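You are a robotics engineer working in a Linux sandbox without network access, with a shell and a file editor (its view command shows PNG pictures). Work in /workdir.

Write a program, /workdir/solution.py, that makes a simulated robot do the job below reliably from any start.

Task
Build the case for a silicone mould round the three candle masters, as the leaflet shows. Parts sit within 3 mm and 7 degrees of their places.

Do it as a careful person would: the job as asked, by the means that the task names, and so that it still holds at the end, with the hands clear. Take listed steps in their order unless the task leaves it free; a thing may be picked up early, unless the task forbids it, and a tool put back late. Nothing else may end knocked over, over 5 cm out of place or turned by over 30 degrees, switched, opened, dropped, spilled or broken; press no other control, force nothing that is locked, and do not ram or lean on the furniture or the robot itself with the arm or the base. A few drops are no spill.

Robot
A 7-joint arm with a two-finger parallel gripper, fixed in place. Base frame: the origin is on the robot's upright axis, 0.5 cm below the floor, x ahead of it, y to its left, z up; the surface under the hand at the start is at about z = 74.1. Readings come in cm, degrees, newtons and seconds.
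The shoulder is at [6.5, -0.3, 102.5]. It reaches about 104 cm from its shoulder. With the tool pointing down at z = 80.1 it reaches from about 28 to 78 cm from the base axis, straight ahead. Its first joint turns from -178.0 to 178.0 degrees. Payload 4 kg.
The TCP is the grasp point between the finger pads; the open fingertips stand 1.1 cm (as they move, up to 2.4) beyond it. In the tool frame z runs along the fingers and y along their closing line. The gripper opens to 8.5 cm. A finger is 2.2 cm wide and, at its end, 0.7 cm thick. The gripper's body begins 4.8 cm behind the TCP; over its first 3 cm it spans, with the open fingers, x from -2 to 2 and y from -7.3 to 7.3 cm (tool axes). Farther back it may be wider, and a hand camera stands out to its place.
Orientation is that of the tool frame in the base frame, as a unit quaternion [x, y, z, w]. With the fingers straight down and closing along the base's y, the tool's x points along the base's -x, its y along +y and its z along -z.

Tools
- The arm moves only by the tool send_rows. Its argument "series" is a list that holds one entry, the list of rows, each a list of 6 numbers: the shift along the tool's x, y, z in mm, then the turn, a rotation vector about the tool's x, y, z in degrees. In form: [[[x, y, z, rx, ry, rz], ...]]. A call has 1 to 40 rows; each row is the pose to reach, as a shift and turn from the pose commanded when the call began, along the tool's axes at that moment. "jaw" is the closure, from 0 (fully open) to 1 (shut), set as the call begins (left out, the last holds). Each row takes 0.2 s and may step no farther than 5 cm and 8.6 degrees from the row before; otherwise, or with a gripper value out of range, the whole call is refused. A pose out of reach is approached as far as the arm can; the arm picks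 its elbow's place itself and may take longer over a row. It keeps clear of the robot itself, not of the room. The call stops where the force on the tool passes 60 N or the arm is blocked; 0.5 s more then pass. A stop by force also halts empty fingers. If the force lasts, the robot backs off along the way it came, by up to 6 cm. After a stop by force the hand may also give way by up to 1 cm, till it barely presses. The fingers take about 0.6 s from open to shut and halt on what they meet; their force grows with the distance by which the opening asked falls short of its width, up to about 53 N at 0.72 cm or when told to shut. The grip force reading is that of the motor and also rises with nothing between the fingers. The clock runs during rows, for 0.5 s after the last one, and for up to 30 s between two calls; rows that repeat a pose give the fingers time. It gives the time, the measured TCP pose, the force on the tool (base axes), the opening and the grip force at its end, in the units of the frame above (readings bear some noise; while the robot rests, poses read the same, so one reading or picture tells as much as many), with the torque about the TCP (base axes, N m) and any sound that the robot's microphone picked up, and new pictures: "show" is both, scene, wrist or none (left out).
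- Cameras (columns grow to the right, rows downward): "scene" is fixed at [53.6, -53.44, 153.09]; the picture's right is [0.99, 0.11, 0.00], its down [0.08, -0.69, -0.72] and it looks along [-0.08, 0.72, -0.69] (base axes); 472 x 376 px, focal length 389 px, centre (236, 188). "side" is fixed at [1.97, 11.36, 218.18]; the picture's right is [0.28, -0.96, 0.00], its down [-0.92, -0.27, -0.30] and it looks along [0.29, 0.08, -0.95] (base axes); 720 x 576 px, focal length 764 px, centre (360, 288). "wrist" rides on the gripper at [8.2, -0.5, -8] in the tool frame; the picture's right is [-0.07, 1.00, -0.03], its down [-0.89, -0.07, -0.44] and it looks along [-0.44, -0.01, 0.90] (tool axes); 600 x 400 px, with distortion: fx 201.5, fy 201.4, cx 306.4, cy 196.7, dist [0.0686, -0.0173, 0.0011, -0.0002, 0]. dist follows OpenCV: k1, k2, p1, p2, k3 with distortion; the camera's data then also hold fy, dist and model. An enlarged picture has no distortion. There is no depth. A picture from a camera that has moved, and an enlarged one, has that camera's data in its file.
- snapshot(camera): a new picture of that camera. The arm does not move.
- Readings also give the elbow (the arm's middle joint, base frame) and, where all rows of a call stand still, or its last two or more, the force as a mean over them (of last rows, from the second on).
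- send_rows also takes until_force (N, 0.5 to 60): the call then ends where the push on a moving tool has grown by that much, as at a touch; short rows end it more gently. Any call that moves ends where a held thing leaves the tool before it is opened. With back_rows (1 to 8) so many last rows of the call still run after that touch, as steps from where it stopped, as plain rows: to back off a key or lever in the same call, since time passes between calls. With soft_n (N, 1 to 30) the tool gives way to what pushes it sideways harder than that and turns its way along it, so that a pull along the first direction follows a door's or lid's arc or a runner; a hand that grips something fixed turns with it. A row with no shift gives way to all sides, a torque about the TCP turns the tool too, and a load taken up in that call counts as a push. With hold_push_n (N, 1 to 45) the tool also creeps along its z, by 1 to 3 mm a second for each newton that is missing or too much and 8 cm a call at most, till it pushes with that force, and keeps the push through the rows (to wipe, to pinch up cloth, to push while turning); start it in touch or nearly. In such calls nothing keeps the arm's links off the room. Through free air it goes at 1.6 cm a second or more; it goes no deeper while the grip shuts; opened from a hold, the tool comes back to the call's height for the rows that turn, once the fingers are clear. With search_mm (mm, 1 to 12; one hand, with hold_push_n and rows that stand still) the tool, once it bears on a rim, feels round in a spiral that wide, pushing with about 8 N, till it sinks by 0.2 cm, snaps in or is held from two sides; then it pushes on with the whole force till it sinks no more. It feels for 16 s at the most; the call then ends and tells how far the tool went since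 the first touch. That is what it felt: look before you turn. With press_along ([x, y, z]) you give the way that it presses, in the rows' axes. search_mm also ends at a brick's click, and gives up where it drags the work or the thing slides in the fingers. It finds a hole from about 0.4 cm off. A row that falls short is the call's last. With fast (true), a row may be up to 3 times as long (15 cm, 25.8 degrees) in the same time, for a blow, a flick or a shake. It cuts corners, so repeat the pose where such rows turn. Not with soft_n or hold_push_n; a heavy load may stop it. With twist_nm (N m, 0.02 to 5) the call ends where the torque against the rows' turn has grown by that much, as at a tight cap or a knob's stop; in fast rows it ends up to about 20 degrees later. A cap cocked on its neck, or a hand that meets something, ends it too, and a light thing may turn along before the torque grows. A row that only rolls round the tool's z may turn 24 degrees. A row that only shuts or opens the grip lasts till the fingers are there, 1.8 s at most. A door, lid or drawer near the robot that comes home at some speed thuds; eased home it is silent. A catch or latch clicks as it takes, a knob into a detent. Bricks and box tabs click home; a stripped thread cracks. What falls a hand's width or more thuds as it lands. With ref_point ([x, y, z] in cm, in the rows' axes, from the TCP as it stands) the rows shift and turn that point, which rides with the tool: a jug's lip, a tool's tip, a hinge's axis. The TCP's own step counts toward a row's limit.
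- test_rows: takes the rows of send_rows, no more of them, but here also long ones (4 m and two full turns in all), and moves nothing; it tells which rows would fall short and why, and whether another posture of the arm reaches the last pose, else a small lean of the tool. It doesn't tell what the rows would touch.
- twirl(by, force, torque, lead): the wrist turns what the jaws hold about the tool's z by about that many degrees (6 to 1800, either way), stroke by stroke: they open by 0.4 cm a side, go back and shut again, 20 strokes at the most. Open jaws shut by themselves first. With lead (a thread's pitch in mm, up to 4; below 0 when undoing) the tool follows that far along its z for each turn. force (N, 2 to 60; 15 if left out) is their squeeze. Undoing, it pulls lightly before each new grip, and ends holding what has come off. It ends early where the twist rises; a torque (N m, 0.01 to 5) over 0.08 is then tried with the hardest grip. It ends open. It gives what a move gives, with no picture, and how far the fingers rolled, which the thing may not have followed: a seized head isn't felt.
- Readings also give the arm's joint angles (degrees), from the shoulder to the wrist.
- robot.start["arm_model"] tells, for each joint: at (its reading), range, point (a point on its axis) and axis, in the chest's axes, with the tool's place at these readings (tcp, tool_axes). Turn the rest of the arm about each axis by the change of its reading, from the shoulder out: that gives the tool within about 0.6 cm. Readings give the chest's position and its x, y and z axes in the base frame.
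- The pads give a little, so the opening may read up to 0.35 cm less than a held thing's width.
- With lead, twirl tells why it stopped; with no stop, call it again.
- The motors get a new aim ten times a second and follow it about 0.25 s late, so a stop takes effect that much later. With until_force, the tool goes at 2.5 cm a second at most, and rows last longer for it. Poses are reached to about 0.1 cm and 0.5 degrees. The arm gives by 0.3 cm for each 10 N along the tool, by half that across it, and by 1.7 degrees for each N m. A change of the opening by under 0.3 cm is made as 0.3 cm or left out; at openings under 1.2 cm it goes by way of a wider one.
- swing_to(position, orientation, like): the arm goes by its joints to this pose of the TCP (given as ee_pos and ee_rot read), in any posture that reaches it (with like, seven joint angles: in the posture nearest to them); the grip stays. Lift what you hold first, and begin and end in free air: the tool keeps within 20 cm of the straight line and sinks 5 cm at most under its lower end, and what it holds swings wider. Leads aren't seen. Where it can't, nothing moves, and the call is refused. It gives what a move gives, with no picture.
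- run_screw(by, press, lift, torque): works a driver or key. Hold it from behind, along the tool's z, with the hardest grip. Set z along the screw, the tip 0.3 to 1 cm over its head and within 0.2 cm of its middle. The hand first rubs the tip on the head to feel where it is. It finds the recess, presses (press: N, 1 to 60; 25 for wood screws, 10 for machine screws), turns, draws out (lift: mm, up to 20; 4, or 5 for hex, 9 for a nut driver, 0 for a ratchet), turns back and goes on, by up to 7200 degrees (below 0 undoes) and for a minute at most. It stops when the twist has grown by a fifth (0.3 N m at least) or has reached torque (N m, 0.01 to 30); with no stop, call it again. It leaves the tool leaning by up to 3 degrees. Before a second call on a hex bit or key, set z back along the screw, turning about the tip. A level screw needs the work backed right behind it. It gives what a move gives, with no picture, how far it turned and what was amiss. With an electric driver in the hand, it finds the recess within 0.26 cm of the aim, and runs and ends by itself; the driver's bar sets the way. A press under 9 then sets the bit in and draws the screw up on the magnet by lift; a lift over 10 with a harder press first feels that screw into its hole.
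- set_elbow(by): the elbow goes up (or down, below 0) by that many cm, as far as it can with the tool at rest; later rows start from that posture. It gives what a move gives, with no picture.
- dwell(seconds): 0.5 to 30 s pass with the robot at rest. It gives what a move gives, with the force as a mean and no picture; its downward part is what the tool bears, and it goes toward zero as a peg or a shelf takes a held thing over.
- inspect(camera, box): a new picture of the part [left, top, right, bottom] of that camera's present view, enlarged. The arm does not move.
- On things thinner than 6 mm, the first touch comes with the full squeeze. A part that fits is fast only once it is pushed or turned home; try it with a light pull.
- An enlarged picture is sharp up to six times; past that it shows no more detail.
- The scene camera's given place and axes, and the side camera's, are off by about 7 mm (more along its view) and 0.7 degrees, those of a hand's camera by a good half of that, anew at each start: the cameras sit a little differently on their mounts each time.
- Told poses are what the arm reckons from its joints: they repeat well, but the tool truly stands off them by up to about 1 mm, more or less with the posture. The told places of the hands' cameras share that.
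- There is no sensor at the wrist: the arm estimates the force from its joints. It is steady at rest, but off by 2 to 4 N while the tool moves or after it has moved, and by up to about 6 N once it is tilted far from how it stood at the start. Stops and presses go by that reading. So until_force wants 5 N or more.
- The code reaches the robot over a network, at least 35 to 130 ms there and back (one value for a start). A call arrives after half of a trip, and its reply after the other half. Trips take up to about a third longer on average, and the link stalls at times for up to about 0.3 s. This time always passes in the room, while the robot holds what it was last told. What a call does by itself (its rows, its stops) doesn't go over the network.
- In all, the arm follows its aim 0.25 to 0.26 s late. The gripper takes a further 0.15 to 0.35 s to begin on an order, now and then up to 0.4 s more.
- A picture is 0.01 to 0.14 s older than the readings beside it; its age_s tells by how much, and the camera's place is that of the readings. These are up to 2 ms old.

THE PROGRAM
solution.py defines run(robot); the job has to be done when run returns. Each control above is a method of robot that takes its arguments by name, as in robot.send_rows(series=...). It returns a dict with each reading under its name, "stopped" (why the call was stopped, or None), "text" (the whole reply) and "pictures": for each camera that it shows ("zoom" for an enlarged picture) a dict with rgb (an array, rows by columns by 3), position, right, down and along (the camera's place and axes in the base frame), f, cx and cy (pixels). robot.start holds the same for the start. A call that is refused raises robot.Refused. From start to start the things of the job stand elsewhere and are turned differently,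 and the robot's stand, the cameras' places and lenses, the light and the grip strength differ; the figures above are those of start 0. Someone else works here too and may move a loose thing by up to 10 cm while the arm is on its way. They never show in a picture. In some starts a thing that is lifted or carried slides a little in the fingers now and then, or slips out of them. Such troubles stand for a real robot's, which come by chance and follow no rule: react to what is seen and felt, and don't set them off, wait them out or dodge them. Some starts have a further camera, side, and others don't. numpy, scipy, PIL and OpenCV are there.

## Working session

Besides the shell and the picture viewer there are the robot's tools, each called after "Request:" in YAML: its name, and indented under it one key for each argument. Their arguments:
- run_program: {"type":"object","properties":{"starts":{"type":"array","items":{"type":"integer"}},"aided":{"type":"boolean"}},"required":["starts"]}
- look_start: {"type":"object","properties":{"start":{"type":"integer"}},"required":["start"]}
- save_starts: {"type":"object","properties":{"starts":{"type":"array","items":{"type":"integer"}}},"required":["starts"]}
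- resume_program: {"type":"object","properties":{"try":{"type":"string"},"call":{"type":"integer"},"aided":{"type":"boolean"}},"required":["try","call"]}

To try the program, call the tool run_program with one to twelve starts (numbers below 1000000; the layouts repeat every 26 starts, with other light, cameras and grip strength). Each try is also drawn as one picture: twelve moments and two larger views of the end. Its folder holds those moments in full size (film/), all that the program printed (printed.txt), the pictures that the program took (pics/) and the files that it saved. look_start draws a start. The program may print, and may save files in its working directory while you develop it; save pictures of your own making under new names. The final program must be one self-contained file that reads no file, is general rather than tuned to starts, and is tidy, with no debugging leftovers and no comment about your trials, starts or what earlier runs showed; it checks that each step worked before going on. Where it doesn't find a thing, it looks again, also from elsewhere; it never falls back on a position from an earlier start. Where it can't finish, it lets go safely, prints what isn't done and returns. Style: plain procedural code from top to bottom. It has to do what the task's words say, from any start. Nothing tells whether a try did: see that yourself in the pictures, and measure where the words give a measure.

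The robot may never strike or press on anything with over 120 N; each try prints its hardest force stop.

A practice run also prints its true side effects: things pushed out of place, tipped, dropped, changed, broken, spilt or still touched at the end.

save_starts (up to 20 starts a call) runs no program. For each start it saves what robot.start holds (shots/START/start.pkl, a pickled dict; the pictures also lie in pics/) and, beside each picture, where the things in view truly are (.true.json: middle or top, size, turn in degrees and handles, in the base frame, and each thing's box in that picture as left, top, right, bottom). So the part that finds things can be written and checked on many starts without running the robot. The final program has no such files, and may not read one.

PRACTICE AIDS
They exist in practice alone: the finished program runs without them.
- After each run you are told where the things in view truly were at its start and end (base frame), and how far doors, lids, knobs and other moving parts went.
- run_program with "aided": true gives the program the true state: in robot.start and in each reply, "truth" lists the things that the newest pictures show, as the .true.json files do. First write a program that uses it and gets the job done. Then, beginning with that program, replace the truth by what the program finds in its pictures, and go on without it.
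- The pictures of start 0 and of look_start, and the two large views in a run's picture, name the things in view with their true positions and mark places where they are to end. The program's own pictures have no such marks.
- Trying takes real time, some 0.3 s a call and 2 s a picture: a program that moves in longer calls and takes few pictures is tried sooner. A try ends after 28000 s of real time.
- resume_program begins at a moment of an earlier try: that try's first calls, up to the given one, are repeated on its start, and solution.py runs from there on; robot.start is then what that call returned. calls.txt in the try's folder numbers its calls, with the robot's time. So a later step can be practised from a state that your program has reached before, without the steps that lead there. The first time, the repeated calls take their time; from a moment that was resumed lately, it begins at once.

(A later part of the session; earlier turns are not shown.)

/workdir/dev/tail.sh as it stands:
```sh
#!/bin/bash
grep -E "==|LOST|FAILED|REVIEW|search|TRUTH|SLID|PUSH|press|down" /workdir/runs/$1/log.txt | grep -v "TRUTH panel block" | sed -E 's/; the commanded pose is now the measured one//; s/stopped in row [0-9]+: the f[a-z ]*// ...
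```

Request:
resume_program:
  try: "018_start2"
  call: 273
  aided: true

```text
start 2: the program ran to its end; ended at 837 s after 203 calls; force stops 0; side effects: none; picture: runs/022_start2/film.png
truly, at the start (base frame, cm): mould case plate middle [58.7, 36.4, 74.3], turned 145.0 degrees; corner post middle [45.2, 14.5, 77.4], turned -59.0 degrees; corner post middle [46.7, 10.6, 77.4], turned -55.0 degrees; corner post middle [69.3, 6.8, 77.4], turned -6.0 degrees; corner post middle [56.6, 14.2, 77.4], turned -46.0 degrees; bubble candle master middle [29.9, 52.9, 75.6], turned 171.0 degrees; fluted candle master middle [46.9, 25.1, 75.7], turned 12.0 degrees; stepped candle master middle [24.1, 71.9, 75.6], turned 117.0 degrees; long wall panel middle [45.3, 63.9, 76.9], turned 85.0 degrees; short wall panel middle [41.1, 64.2, 76.9], turned 85.0 degrees; tie bar middle [36.1, 46.1, 73.9], turned -83.0 degrees; long wall panel middle [78.1, 21.0, 76.9], turned 137.0 degrees; short wall panel middle [75.3, 18.0, 76.9], turned 137.0 degrees; tie bar middle [72.1, -5.3, 73.9], turned 16.0 degrees; panel block middle [43.2, 64.1, 74.1], turned -95.0 degrees
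truly, at the end (base frame, cm): mould case plate middle [58.7, 36.4, 74.3], turned 145.0 degrees; corner post middle [69.0, 34.7, 78.2], turned 55.0 degrees; corner post middle [53.5, 45.6, 78.2], turned -35.0 degrees; corner post middle [48.4, 38.2, 78.2], turned 55.0 degrees; corner post middle [63.8, 27.3, 78.2], turned -34.0 degrees; bubble candle master middle [54.1, 39.7, 77.3], turned 145.0 degrees; fluted candle master middle [58.7, 36.5, 77.3], turned -35.0 degrees; stepped candle master middle [63.4, 33.2, 77.3], turned 55.0 degrees; long wall panel middle [61.3, 40.1, 77.9], turned -35.0 degrees; short wall panel middle [51.0, 42.0, 77.9], turned 54.0 degrees; tie bar middle [51.0, 41.9, 82.2], turned -35.0 degrees; long wall panel middle [56.1, 32.8, 77.9], turned 145.0 degrees; short wall panel middle [66.4, 31.1, 77.9], turned -125.0 degrees; tie bar middle [66.4, 31.0, 82.2], turned 145.0 degrees; panel block middle [43.2, 64.0, 74.1], turned -96.0 degrees
REFUSED swing_to it found no way there; nothing moved
REFUSED swing_to it found no way there; nothing moved
REFUSED swing_to it found no way there; nothing moved
REFUSED swing_to it found no way there; nothing moved
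REFUSED swing_to it found no way there; nothing moved
[]
```

```bash
cd /workdir && dev/tail.sh 022_start2
```

```text
[0] REVIEW [76.4 20.04 84.91]
[10] search long 0.95 (([82.55, 25.7 , 73.24]), ([ 0. , 1. , -0.01]))
[11] TRUTH long wall panel [82.5, 25.7, 73.3] 138.0 90 z0 0.0
[11] == long 476.7 cost 51 SLIDE [10.84 -2.44] yaw 40 tilt 35 gap 3.3
[19] press -0.83 [-1.0, -1.7, 3.4]
[20] pressed None [-1.3, -3.7, 3.9]
[25] == long 515.1 cost 33 pick [47. 1.] put [-43. -0.] x0.8 w6.4 r90 -> SLOT[-1. -0. -0.]
[48] down [ 0. -0.02 0.12] [0.0, -1.2, 2.4] 6.45
[53] REVIEW [45.09 60.67 82.63]
[67] TRUTH long wall panel [45.9, 63.8, 82.6] -6.0 90 z0 0.6
[67] == long 594.6 cost 7 pick [-65. 3.] put [25. 0.] x-2.8 w0.4 r72 -> seat
[80] hold SLID [0.28 0.04 0.13] [ 0.29 1.49 -0.27] [152 0] [152 0]
[84] == long 628.1 cost 6 pick held put [26. 0.] x-3.2 w0.4 r79 -> seat
[93] hold SLID [-0.23 -0.01 0.45] [ 0.02 -1.39 0.11] [133 225] [149 230]
[99] down [-0. 0.04 0.04] [-0.1, -2.0, -1.1] 0.35
[104] == short 659.6 cost 5 pick [ 5. -0.] put [5. 0.] x-0.1 w0.4 r73 -> seat
[121] down [-0.01 0.01 0.13] [-0.1, 0.5, 0.2] 0.35
[126] == short 698.9 cost 3 pick [5. 1.] put [5. 0.] x-0.1 w0.4 r72 -> seat
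[143] down [-0. 0.04 0.09] [-0.7, -3.1, 2.4] 0.35
[148] == tie 737.8 cost 2 pick [0. 0.] put [0. 0.] x0.0 w1.9 r55 -> seat
[165] down [0.09 0.03 0.1 ] [-0.7, -2.1, -0.3] 1.89
[170] == tie 772.1 cost 2 pick [0. 0.] put [0. 0.] x0.0 w1.9 r66 -> seat
[187] down [-0.05 0.03 0.03] [0.5, -3.2, 0.8] 1.89
[192] REVIEW [58.73 36.42 73.06]
```

```bash
cd /workdir && ls src dev && wc -l src/*.py && cat dev/mk.sh dev/h5.py dev/h4.py
```

```text
dev:
D0.npy
base.py
cal0.py
calls.py
col.py
collect.py
ed.py
ev.py
geo.py
h0.py
h1.py
h2.py
h3.py
h4.py
h5.py
h6.py
lib.py
mk.sh
mont.py
old_75_handle.txt
rec.py
replay.py
res.sh
sets.pkl
show.py
stops.py
sum.sh
t1.py
t10.py
t11.py
t2.py
t3.py
t4.py
t5.py
t6.py
t7.py
t8.py
t9.py
tail.sh
truth.py
vis.py

src:
10_head.py
20_geometry.py
30_motion.py
40_pictures.py
45_colour.py
50_fit.py
55_plate.py
60_find.py
62_leaflet.py
63_fallen.py
65_survey.py
68_review.py
70_plan.py
75_handle.py
90_run.py
   16 src/10_head.py
  174 src/20_geometry.py
  183 src/30_motion.py
   87 src/40_pictures.py
   69 src/45_colour.py
  109 src/50_fit.py
  116 src/55_plate.py
   97 src/60_find.py
   57 src/62_leaflet.py
   30 src/63_fallen.py
  107 src/65_survey.py
  142 src/68_review.py
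  306 src/70_plan.py
  260 src/75_handle.py
   32 src/90_run.py
 1785 total
#!/bin/bash
cd /workdir; cat src/*.py "$@" > solution.py; python3 -m py_compile solution.py && wc -l solution.py

# drop harness: lets go of chosen parts just after they were lifted
DROP={'long':2,'short':2}
DROPPED=[]
_mg=measure_grip
def measure_grip(w,error=np.eye(4)):
    p=w.held; rng=np.random.default_rng(int(w.reply['time_s']*10))
    if DROP.get(p.kind,0)>0 and not any(p is q for q in DROPPED):
        DROP[p.kind]-=1; DROPPED.append(p)
        goal=frame((*rng.normal(0,.4,2),0))@w.aim
        if p.kind in MASTERS+('tie',): goal=off_wall(w,goal@frame(turn=(rng.choice([-1,1])*48,0,0)))
        glide(w,[within_reach(w,goal)]); set_gap(w,w.gap+.6); set_gap(w,0); LOG('LOST by harness',p.kind)
        return False
    return _mg(w,error)

np.set_printoptions(precision=2,suppress=True,linewidth=250)
LOGF=open('log.txt','w')
def LOG(*a): print('[%d]'%len(ROB.log),*[round(float(x),2) if isinstance(x,float) else x for x in a],file=LOGF,flush=True)
def dump(w,name='w.pkl'):
    d={k:v for k,v in vars(w).items() if k not in('robot','shapes')}
    d['robot']=SimpleNamespace(start={**w.robot.start})
    pickle.dump(d,open(name,'wb')); return ''
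def SAY(pl,seat):
    if pl.rest is None: return 'cost %.0f SLIDE %s yaw %.0f tilt %.0f gap %.1f'%(pl.cost,(pl.way[-1]-pl.way[2])[:2,3],turn_of(pl.way[-1]@inv(pl.way[2]))[2],np.degrees(np.arcsin(pl.way[0][2,0])),pl.gap)
    g=inv(pl.grip.pose); t=lambda p:np.degrees(np.arcsin(p[2,:2])).round()
    return 'cost %.0f pick %s put %s x%.1f w%.1f r%.0f -> %s'%(pl.cost,t(pl.pick.way[0]) if hasattr(pl.pick,'way') else 'held',t(pl.put.way[0]),g[0,3],pl.grip.width,norm((pl.part.pose[:3,3]-W.shoulder)[:2]),'seat' if pl.rest is seat else ('SLOT' if pl.rest.base else 'TABLE')+str(pose_of(pl.rest)[2,:3]))
KNOWN=[]
def spy(w):
    if not KNOWN: return
    for c in ('side','scene'):
        if c in w.robot.start['pictures']: break
    for t in w.robot.snapshot(camera=c).get('truth') or []:
        if not any(k['name']==t['name'] and norm(np.subtract(k['centre'],t['centre']))<.25 for k in KNOWN):
            KNOWN.append(t); z=t['foot_top_z'][0]-w.plate.pose[2,3]
            if t['name'] not in('leaflet','white tray') and (t['tilt']>1 or z<.65): LOG('TRUTH',t['name'],t['centre'],t['yaw'],t['tilt'],'z0 %.1f'%z)
_run,_mw,_rv=run,make_world,review
def make_world(robot):
    global W
    W=_mw(robot); return W
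def review(w,place,half=17.0):
    LOG('REVIEW',place); dump(w,'wr%d.pkl'%len(ROB.log)); _rv(w,place,half); spy(w)
def run(robot):
    global ROB
    ROB=Rec(robot); KNOWN.extend(robot.start.get('truth') or [])
    try: _run(ROB)
    finally: ROB.save(); dump(W)
_mg0=measure_grip; HOLDS=[]
def measure_grip(w,error=np.eye(4)):
    import copy
    HOLDS.append((len(ROB.log),copy.deepcopy((w.things,w.held,w.grip)),error)); pickle.dump(HOLDS,open('holds.pkl','wb')); return _mg0(w,error)
```

```bash
cd /workdir && cat src/10_head.py src/20_geometry.py src/30_motion.py src/40_pictures.py
```

```text
"""Builds the mould case: masters, corner posts, long panels, short panels, tie bars.

Parts are found by colour in the hand camera's pictures, and their poses are
measured by fitting solid models to the picture edges. Lengths are in cm, angles
in degrees and poses are 4 x 4 matrices. A part's origin is the middle of its foot.
"""
from itertools import chain, product
from types import SimpleNamespace

import cv2
import numpy as np
from numpy.linalg import inv, norm
from scipy import ndimage
from scipy.spatial import ConvexHull, KDTree
from scipy.spatial.transform import Rotation

MASTERS = ("bubble", "fluted", "stepped")
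PANELS = ("long", "short")
BASES = ("plate", "block")
COUNTS = {"bubble": 1, "fluted": 1, "stepped": 1, "post": 4, "tie": 2, "long": 2, "short": 2}
NAMES = {"bubble": "bubble master", "fluted": "fluted master", "stepped": "stepped master",
         "post": "corner post", "long": "long panel", "short": "short panel", "tie": "tie bar"}

# Proportions of the kit. Its scale across and its scale upright are measured.
PLATE_TOP, PEG_TOP, SOCKET_FLOOR = 1.6, 2.4, 0.8
POST_SHOULDER, POST_TOP = 7.48, 8.5
PEG_PITCH, POST_X, POST_Y = 6.0, 10.0, 4.75
SLOT_FLOOR, SLOT_Y, BLOCK_TOP = 0.57, 2.2, 2.0
# Where a master is held if its plinth is out of reach: place across, half width, lowest height.
HEADS = {"bubble": (-0.64, 2.07, 3.2), "fluted": (0, 1.88, 3.0), "stepped": (0, 0.92, 3.7)}

# The arm's links, and the longest stretch from shoulder to wrist that is used.
UPPER_ARM, FOREARM, HAND_LENGTH, STRETCH = 42.08, 31.43, 30.95, 72.9
ELBOW_ASIDE = np.array([-0.5, 0, -1, 0, 0.6, 0, -0.3])
FULL_GAP = 8.53
HOVER = 0.8
FINGERS_DOWN = np.diag([1.0, -1.0, -1.0, 1.0])


# ---------------------------------------------------------------- poses

def frame(shift=(0, 0, 0), turn=(0, 0, 0)):
    pose = np.eye(4)
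    pose[:3, :3] = cv2.Rodrigues(np.radians(np.array(turn, float)))[0]
    pose[:3, 3] = shift
    return pose


def upright(place, yaw):
    return frame(place, (0, 0, yaw))


def hand_pose(place, yaw, tilt=0.0, lean=0.0):
    """Fingers down with the camera towards yaw, then turned about the tool's y and x."""
    return upright(place, yaw) @ FINGERS_DOWN @ frame(turn=(0, tilt, 0)) @ frame(turn=(lean, 0, 0))


def raised(pose, by):
    return frame((0, 0, by)) @ pose


def moved(pose, points):
    return np.asarray(points, float) @ pose[:3, :3].T + pose[:3, 3]


def turn_of(pose):
    return Rotation.from_matrix(pose[:3, :3]).as_rotvec(degrees=True)


def heading(vector):
    return np.degrees(np.arctan2(vector[1], vector[0]))


def direction(yaw):
    return np.array([np.cos(np.radians(yaw)), np.sin(np.radians(yaw)), 0.0])


def between(first, last, share):
    step = inv(first) @ last
    return first @ frame(step[:3, 3] * share, turn_of(step) * share)


def beyond(bounds, points):
    """How far points lie outside a convex outline, seen from above."""
    return (points[..., :2] @ bounds[:, :2].T + bounds[:, 2]).max(-1)


# ---------------------------------------------------------------- shapes

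def cuboid(xs, ys, zs):
    return np.array(list(product(xs, ys, zs)), float)


def brick(half_x, half_y, low, high):
    return cuboid((-half_x, half_x), (-half_y, half_y), (low, high))


def lathed(rings, x=0.0, y=0.0, sides=16):
    return np.array([radius * direction(360 * k / sides) + (x, y, z)
                     for radius, z in rings for k in range(sides)])


def surface_points(corners, spacing):
    """Points over the faces of a block whose corners are ordered as by cuboid."""
    edges = corners[[4, 2, 1]] - corners[0]
    shares = np.array(list(product(*[np.linspace(0, 1, int(norm(edge) / spacing) + 2) for edge in edges])))
    return corners[0] + shares[((shares == 0) | (shares == 1)).any(1)] @ edges


def outside_by(shape, points):
    """How far points lie outside a shape."""
    heights = points @ shape.faces[:, :3].T + shape.faces[:, 3]
    return np.maximum.reduceat(heights, shape.first_face, axis=1).min(1)


def make_shape(solids, spacing, per_edge=1):
    """A union of convex solids: their faces, points along their edges, their box and points over their skin."""
    faces, first_face, rows = [], [], []
    for corners in solids:
        hull = ConvexHull(corners)
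        planes = hull.equations
        first_face.append(len(faces))
        faces.extend(np.unique(planes.round(6) + 0.0, axis=0))
        for i, k in product(range(len(planes)), range(3)):
            j = hull.neighbors[i, k]
            if j > i and planes[i, :3] @ planes[j, :3] < 0.9999:
                a, b = corners[np.delete(hull.simplices[i], k)]
                count = max(per_edge, round(norm(b - a) / spacing))
                rows += [[a + (b - a) * (n + 0.5) / count, (b - a) / count, planes[i, :3], planes[j, :3]]
                         for n in range(count)]
    points, steps, left, right = np.array(rows).transpose(1, 0, 2)
    corners = np.vstack(solids)
    low, high = corners.min(0) * (1, 1, 0), corners.max(0)
    shape = SimpleNamespace(faces=np.array(faces), first_face=first_face, points=points, steps=steps,
                            left=left, right=right, low=low, high=high, box=cuboid(*zip(low, high)))
    flat = surface_points(cuboid(*zip(corners.min(0), high)), max(0.5, spacing))
    outermost = points[np.argsort(-norm(points - (low + high) / 2, axis=1))]
    thinned = np.unique(outermost // 0.6, axis=0, return_index=True)[1]
    shape.skin = np.vstack([flat[outside_by(shape, flat) < 0.12], outermost[thinned]])
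    return shape


def make_shapes():
    plinth = brick(2.1, 2.1, 0, 1.1)
    ball = [(0.8 * np.cos(a), 0.77 * np.sin(a)) for a in np.radians(range(-75, 76, 30))]
    balls = [lathed([(r, z + level) for r, z in ball], x, y, 12)
             for x, y, level in product((-1.275, 0, 1.275), (-1.275, 0, 1.275), (1.8, 3.07, 4.34))
             if x or y or level > 4]
    flute = np.vstack([brick(1.88, 0.1, 0.9, 5.0), brick(1.6, 0.34, 0.9, 5.0)])
    flutes = [moved(upright((0, 0, 0), yaw), flute) for yaw in range(0, 180, 30)]
    steps = [brick(half, half, top - 1.5, top) for half, top in ((1.72, 2.4), (1.32, 3.7), (0.92, 5.0))]
    rib = np.vstack([cuboid((0.25, 1), (0.25, 1), (0, 6.95)), cuboid((0.4, 0.88), (0.4, 0.88), [POST_SHOULDER])])
    ribs = [rib * (i, j, 1) for i, j in product((-1, 1), (-1, 1))]
    pin = lathed([(0.5, 7.0), (0.5, 8.15), (0.33, POST_TOP - 0.05)])
    return {
        "plate": make_shape([brick(12.5, 6.75, PLATE_TOP - 0.09, PLATE_TOP - 0.06)], 0.25),
        "bubble": make_shape([plinth] + balls, 0.2),
        "fluted": make_shape([plinth, lathed([(1.69, 0.9), (1.69, 5.0)], sides=12)] + flutes, 0.2),
        "stepped": make_shape([plinth] + steps, 0.2),
        "post": make_shape(ribs + [brick(0.5, 0.5, 0, 7.0), pin], 0.15),
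        "long": make_shape([brick(9.45, 0.2, 0, 6.37)], 0.2, per_edge=8),
        "short": make_shape([brick(4.2, 0.2, 0, 6.37)], 0.15, per_edge=8),
        "tie": make_shape([brick(6.0, 1.0, 0.03, 1.55)], 0.2),
        "block": make_shape([brick(10.5, 4.0, 0, BLOCK_TOP - 0.06)], 0.4),
        "leaflet": make_shape([brick(20, 0.1, 0, 28.5)], 0.8),
    }


def fingertip(gap):
    """How far the fingertips stand beyond the TCP at this opening."""
    return np.sqrt(5.75 ** 2 - (gap / 2 - 0.55) ** 2) - 3.3


def hand_boxes(gap):
    """Low and high corners of the boxes that enclose the hand, in the tool frame."""
    tip, y = fingertip(gap), gap / 2
    finger = np.array([[(-1.1, y, tip - 1.2), (1.1, y + 0.85, tip)],
                       [(-1.1, y, tip - 3.8), (1.1, y + 1.45, tip - 1.2)],
                       [(-2.0, y, tip - 6.2), (2.0, y + 3.2, tip - 3.8)],
                       [(-2.0, 0.0, -10.0), (2.0, max(y + 3.2, 6.5), min(tip - 6.2, -4.8))]])
    other = np.sort(finger * (1, -1, 1), axis=1)
    body = np.array([[(-3.8, -4.4, -12.0), (3.8, 4.4, -6.2)],
                     [(-4.7, -4.7, -25.0), (4.7, 4.7, -10.0)],
                     [(-6.0, -6.0, -36.0), (6.0, 6.0, -25.0)],
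                     [(-6.6, -2.5, -13.0), (-3.0, 2.5, -5.8)],
                     [(4.0, -2.6, -14.0), (11.5, 2.6, -6.7)],
                     [(4.0, -4.8, -19.0), (10.0, 4.8, -12.0)]])
    return np.concatenate([finger, other, body])


# ---------------------------------------------------------------- reach and clearance

def posture(w, pose, stretch=STRETCH):
    """Joint angles that give this tool pose with the elbow up, or None."""
    wrist = pose[:3, 3] - HAND_LENGTH * pose[:3, 2] - w.shoulder
    span = norm(wrist)
    if not 30 < span <= stretch or norm(wrist[:2]) < 22:
        return None
    bend = np.arccos((span ** 2 - UPPER_ARM ** 2 - FOREARM ** 2) / (2 * UPPER_ARM * FOREARM))
    slope = (np.arctan2(norm(wrist[:2]), wrist[2])
             - np.arctan2(FOREARM * np.sin(bend), UPPER_ARM + FOREARM * np.cos(bend)))
    slope, bend = np.degrees([slope, bend])
    rest = frame(turn=(0, -slope - bend, 0)) @ frame(turn=(0, 0, -heading(wrist))) @ pose
    twist = -heading(rest[:2, 2])
    nod = np.degrees(np.arccos(np.clip(rest[2, 2], -1, 1)))
    roll = heading(rest[2, :2])
    if abs(twist) > 100:
        twist, nod, roll = twist % 360 - 180, -nod, roll % 360 - 180
    if abs(nod) > 112 or abs(roll) > 170:
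        return None
    return np.array([heading(wrist), slope, 0.0, bend, twist, nod, roll])


def pose_at(w, joints):
    pose = frame(w.shoulder)
    lengths = (0, 0, 0, UPPER_ARM, FOREARM, 0, HAND_LENGTH)
    axes = np.array([(0, 0, 1), (0, 1, 0), (0, 0, -1), (0, 1, 0), (0, 0, -1), (0, 1, 0), (0, 0, -1)])
    for length, axis, angle in zip(lengths, axes, joints):
        pose = pose @ frame((0, 0, length), axis * angle)
    return pose @ frame(turn=(0, 0, 180))


def bearing(w, place):
    return heading(np.asarray(place)[:2] - w.shoulder[:2])


def within_reach(w, pose, stretch=STRETCH - 0.5):
    """The pose, drawn towards the robot as far as the arm's length demands."""
    wrist = pose[:3, 3] - HAND_LENGTH * pose[:3, 2] - w.shoulder
    excess = norm(wrist[:2]) - np.sqrt(max(stretch ** 2 - wrist[2] ** 2, 1.0))
    return frame(-max(excess + 0.01, 0) * direction(heading(wrist))) @ pose


def solid_pose(w, thing):
    """Takes a thing's model coordinates to the base frame."""
    return thing.pose if thing.kind == "leaflet" else thing.pose @ w.scale


def skin(w, thing):
    """Points spread over a thing's surface, in the base frame."""
    return moved(solid_pose(w, thing), w.shapes[thing.kind].skin)


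def obstacles(w, *except_for):
    clouds = [skin(w, t) for t in w.things if t is not w.held and not any(t is e for e in except_for)]
    return np.vstack(clouds + [np.zeros((0, 3))])


def box_clearance(boxes, points):
    """Least distance from the boxes to the points, up to 3 cm."""
    for axis, low, high in zip(range(3), boxes[:, 0].min(0) - 3, boxes[:, 1].max(0) + 3):
        points = points[(points[:, axis] > low) & (points[:, axis] < high)]
    squares = sum(np.maximum(low[:, None] - values, values - high[:, None]).clip(0) ** 2
                  for values, low, high in zip(points.T, boxes[:, 0].T, boxes[:, 1].T))
    return np.sqrt(squares.min(initial=9.0))


def plane_clearance(boxes, pose, plane):
    """How far each box stands on the free side of a plane."""
    local = plane @ pose
    return (boxes * local[:3]).min(1).sum(1) + local[3]


def load_of(w, pose, gap):
    """The boxes of the hand and of what it holds, each with their pose."""
    load = [(hand_boxes(gap), pose)]
    if w.held is not None:
        shape = w.shapes[w.held.kind]
        load.append((moved(w.scale, [shape.low, shape.high])[None], pose @ w.grip.pose))
    return load


def clearance_of(w, boxes, pose, cloud):
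    """Least distance from the boxes at this pose to the wall and the cloud, up to 3 cm."""
    return min(box_clearance(boxes, moved(inv(pose), cloud)), plane_clearance(boxes, pose, w.wall).min())


def off_wall(w, pose):
    """The pose, shifted till the open hand and what it holds are well clear of the wall."""
    room = min(plane_clearance(boxes, at, w.wall).min() for boxes, at in load_of(w, pose, FULL_GAP))
    return frame(max(4 - room, 0) * w.wall[:3]) @ pose


# ---------------------------------------------------------------- moving

def note(w, reply):
    """Keeps the readings of a reply."""
    w.reply = reply
    w.tool = frame(reply["ee_pos"], Rotation.from_quat(reply["ee_rot"]).as_rotvec(degrees=True))
    w.gap = reply["finger_gap"]
    if w.held is not None:
        w.held.pose = w.tool @ w.grip.pose


def glide(w, goals, speed=12.0, rest=0, **options):
    """Moves in straight lines through the goals, at cm a second. False if it was stopped."""
    rows, last = [], w.aim
    for goal in goals:
        step = inv(last) @ goal
        count = int(max(norm(step[:3, 3]) / (0.2 * speed), norm(turn_of(step)) / 6.0)) + 1
        for k in range(1, count + 1):
            row = inv(w.aim) @ between(last, goal, k / count)
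            rows.append(np.r_[10 * row[:3, 3], turn_of(row)].round(4).tolist())
        last = goal
    rows += rows[-1:] * rest
    if len(rows) > 40:
        halves = [goals[:-1], goals[-1:]] if len(goals) > 1 else [[between(w.aim, last, 0.5)], goals]
        return glide(w, halves[0], speed, **options) and glide(w, halves[1], speed, rest, **options)
    note(w, w.robot.send_rows(series=[rows], **options))
    w.aim = w.tool if w.reply["stopped"] else last
    return not w.reply["stopped"]


def set_gap(w, gap):
    """Sets the opening and waits for the fingers."""
    glide(w, [w.aim], rest=5, jaw=float(np.clip(1 - gap / FULL_GAP, 0, 1)))


def swing(w, goal):
    """Goes by the joints to a pose in free air, with the elbow aside if need be. False if it did not get there."""
    joints, here = posture(w, goal), np.array(w.reply["joint angles"])
    if joints is None:
        return False
    for swivel in (0, 15, 35):
        try:
            note(w, w.robot.swing_to(position=goal[:3, 3].tolist(), like=(joints + swivel * ELBOW_ASIDE).tolist(),
                                     orientation=Rotation.from_matrix(goal[:3, :3]).as_quat().tolist()))
        except w.robot.Refused:
            if np.abs(joints - here).max() > 100:
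                return swing(w, pose_at(w, (here + joints) / 2)) and swing(w, goal)
            continue
        w.aim = w.tool if w.reply["stopped"] else goal
        return not w.reply["stopped"]
    return False


def route_clearance(w, route, cloud):
    """Least clearance on a way by the joints through these poses; below zero if there is no such way."""
    stops = [np.array(w.reply["joint angles"])] + [posture(w, pose) for pose in route]
    if any(joints is None for joints in stops):
        return -1.0
    least = 3.0
    for first, last in zip(stops, stops[1:]):
        way = [pose_at(w, q) for q in np.linspace(first, last, int(np.abs(last - first).max() / 2.5) + 3)]
        if norm((way[0] + way[-1])[:3, 3] / 2 - pose_at(w, (first + last) / 2)[:3, 3]) > 17:
            return -1.0
        for pose in way[1:]:
            least = min([least] + [clearance_of(w, boxes, at, cloud) for boxes, at in load_of(w, pose, w.gap)])
    return least


def travel(w, goal):
    """Swings to the goal, or as near as the wall allows, by a way round where the direct one comes near something."""
    cloud, goal = obstacles(w), off_wall(w, goal)
    start, end = np.array(w.reply["joint angles"]), posture(w, goal)
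    if end is None:
        return False
    middle = pose_at(w, (start + end) / 2)
    routes = [[goal]]
    for up, inward in ((1, 0), (4, 0), (4, 10), (8, 0), (10, 12)):
        detour = [within_reach(w, frame((0, 0, up) - inward * direction(bearing(w, p[:3, 3]))) @ p)
                  for p in (w.aim, middle, goal)]
        routes += [[detour[1], goal], detour + [goal]]
    best, most = None, 0.3
    for route in routes:
        clearance = route_clearance(w, route, cloud)
        if clearance > most:
            best, most = route, clearance
        if most > 2.0:
            break
    return best is not None and all(swing(w, pose) for pose in best)


# ---------------------------------------------------------------- pictures

def told_pose(shot):
    """A camera's pose as the robot tells it."""
    axes = np.column_stack([shot["right"], shot["down"], shot["along"]])
    return frame(shot["position"], Rotation.from_matrix(axes).as_rotvec(degrees=True))


def eye(w, picture):
    """A picture's camera pose, with the measured error of its mount taken out."""
    return picture.told @ w.mount_error[picture.camera]


def pixels(picture, points):
    """Pixels of points given in the camera's frame."""
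    return points[..., :2] / np.maximum(points[..., 2:], 0.1) * picture.f + picture.centre


def sample(image, spots, outside=0.0):
    """Values of an image at an array of pixels."""
    flat = np.clip(spots.reshape(-1, 2), -5, 5000).astype(np.float32)
    grid = np.resize(flat, (len(flat) // 1000 + 1, 1000, 2)) if len(flat) else np.zeros((1, 1, 2), np.float32)
    values = cv2.remap(image, grid, None, cv2.INTER_LINEAR, borderValue=(outside,) * 4)
    return values.reshape(-1, *image.shape[2:])[:len(flat)].reshape(spots.shape[:-1] + image.shape[2:])


def behind_box(low, high, origin, points):
    """Which points a box hides from the origin."""
    rays = points - origin + 1e-9
    a, b = (low - origin) / rays, (high - origin) / rays
    enter, leave = np.minimum(a, b).max(-1), np.maximum(a, b).min(-1)
    return (enter < leave) & (leave > 0) & (enter < 1 - 0.15 / norm(rays, axis=-1))


def behind_hand(picture, points):
    """Which points, given in the camera's frame, the hand hides."""
    origin, points = picture.in_tool[:3, 3], moved(picture.in_tool, points)
    return np.any([behind_box(low, high, origin, points) for low, high in picture.hand], 0)


def make_picture(w, camera, shot):
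    """A picture with its camera, and with the mask of what the hand leaves free."""
    picture = SimpleNamespace(camera=camera, told=told_pose(shot), f=shot["f"], maps={},
                              centre=np.array([shot["cx"], shot["cy"]]) - 0.5,
                              rgb=cv2.GaussianBlur(shot["rgb"].astype(np.float32), (0, 0), 0.8))
    if camera == "wrist":
        w.tool = picture.told @ inv(w.mount)
    margin = 0.1 if camera in w.calibrated else 0.7
    picture.tool, picture.in_tool = w.tool, inv(w.tool) @ eye(w, picture)
    picture.hand = hand_boxes(w.gap)[:9 if camera == "wrist" else None] + [[-margin], [margin]]
    height, width = picture.rgb.shape[:2]
    spots = np.stack(np.meshgrid(np.linspace(1.5, width - 2.5, width // 4),
                                 np.linspace(1.5, height - 2.5, height // 4)), -1)
    hidden = behind_hand(picture, 300 * np.dstack([(spots - picture.centre) / picture.f, np.ones(spots.shape[:2])]))
    picture.inside = np.pad(np.ones((height - 8, width - 8), np.float32), 4)
    picture.free = picture.inside * (cv2.resize(hidden.astype(np.float32), (width, height)) < 0.2)
    return picture


def take_picture(w, points=None, margin=1.5, camera="wrist"):
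    """An enlarged picture of these points, or of the hand camera's wide view."""
    lens = w.robot.start["pictures"][camera]
    size = np.array(lens["rgb"].shape[1::-1], float)
    low, high = np.array([0.13, 0.0]) * size, np.array([0.87, 0.74]) * size
    if points is not None:
        pose = (w.tool @ w.mount if camera == "wrist" else told_pose(lens)) @ w.mount_error[camera]
        seen = moved(inv(pose), points)
        depth = np.maximum(seen[:, 2:], 2.0)
        low, high = [((seen[:, :2] + side) / depth * lens["f"] + (lens["cx"], lens["cy"])).clip(0, size)
                     for side in (-margin, margin)]
        low, high = low.min(0), high.max(0)
        half = size / 2 * np.clip(((high - low) / size).max(), 1 / 6, 1)
        middle = np.clip((low + high) / 2, half, size - half)
        low, high = middle - half, middle + half
    reply = w.robot.inspect(camera=camera, box=np.r_[low, high].round().astype(int).tolist())
    return make_picture(w, camera, reply["pictures"]["zoom"])


def view_pose(w, target, yaw, height, tilt=0.0, lean=0.0, aside=0.0):
    """A tool pose whose camera, so high over the target, has it in clear view of the fingers."""
    slant = np.degrees(np.arctan2(-w.mount[0, 2], w.mount[2, 2])) / 2 - 3 - tilt
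    camera = (target + (0, 0, height) + height * np.tan(np.radians(slant)) * direction(yaw)
              + aside * direction(yaw + 90))
    pose = hand_pose((0, 0, 0), yaw, tilt, lean)
    return within_reach(w, frame(camera - (pose @ w.mount)[:3, 3]) @ pose)
```

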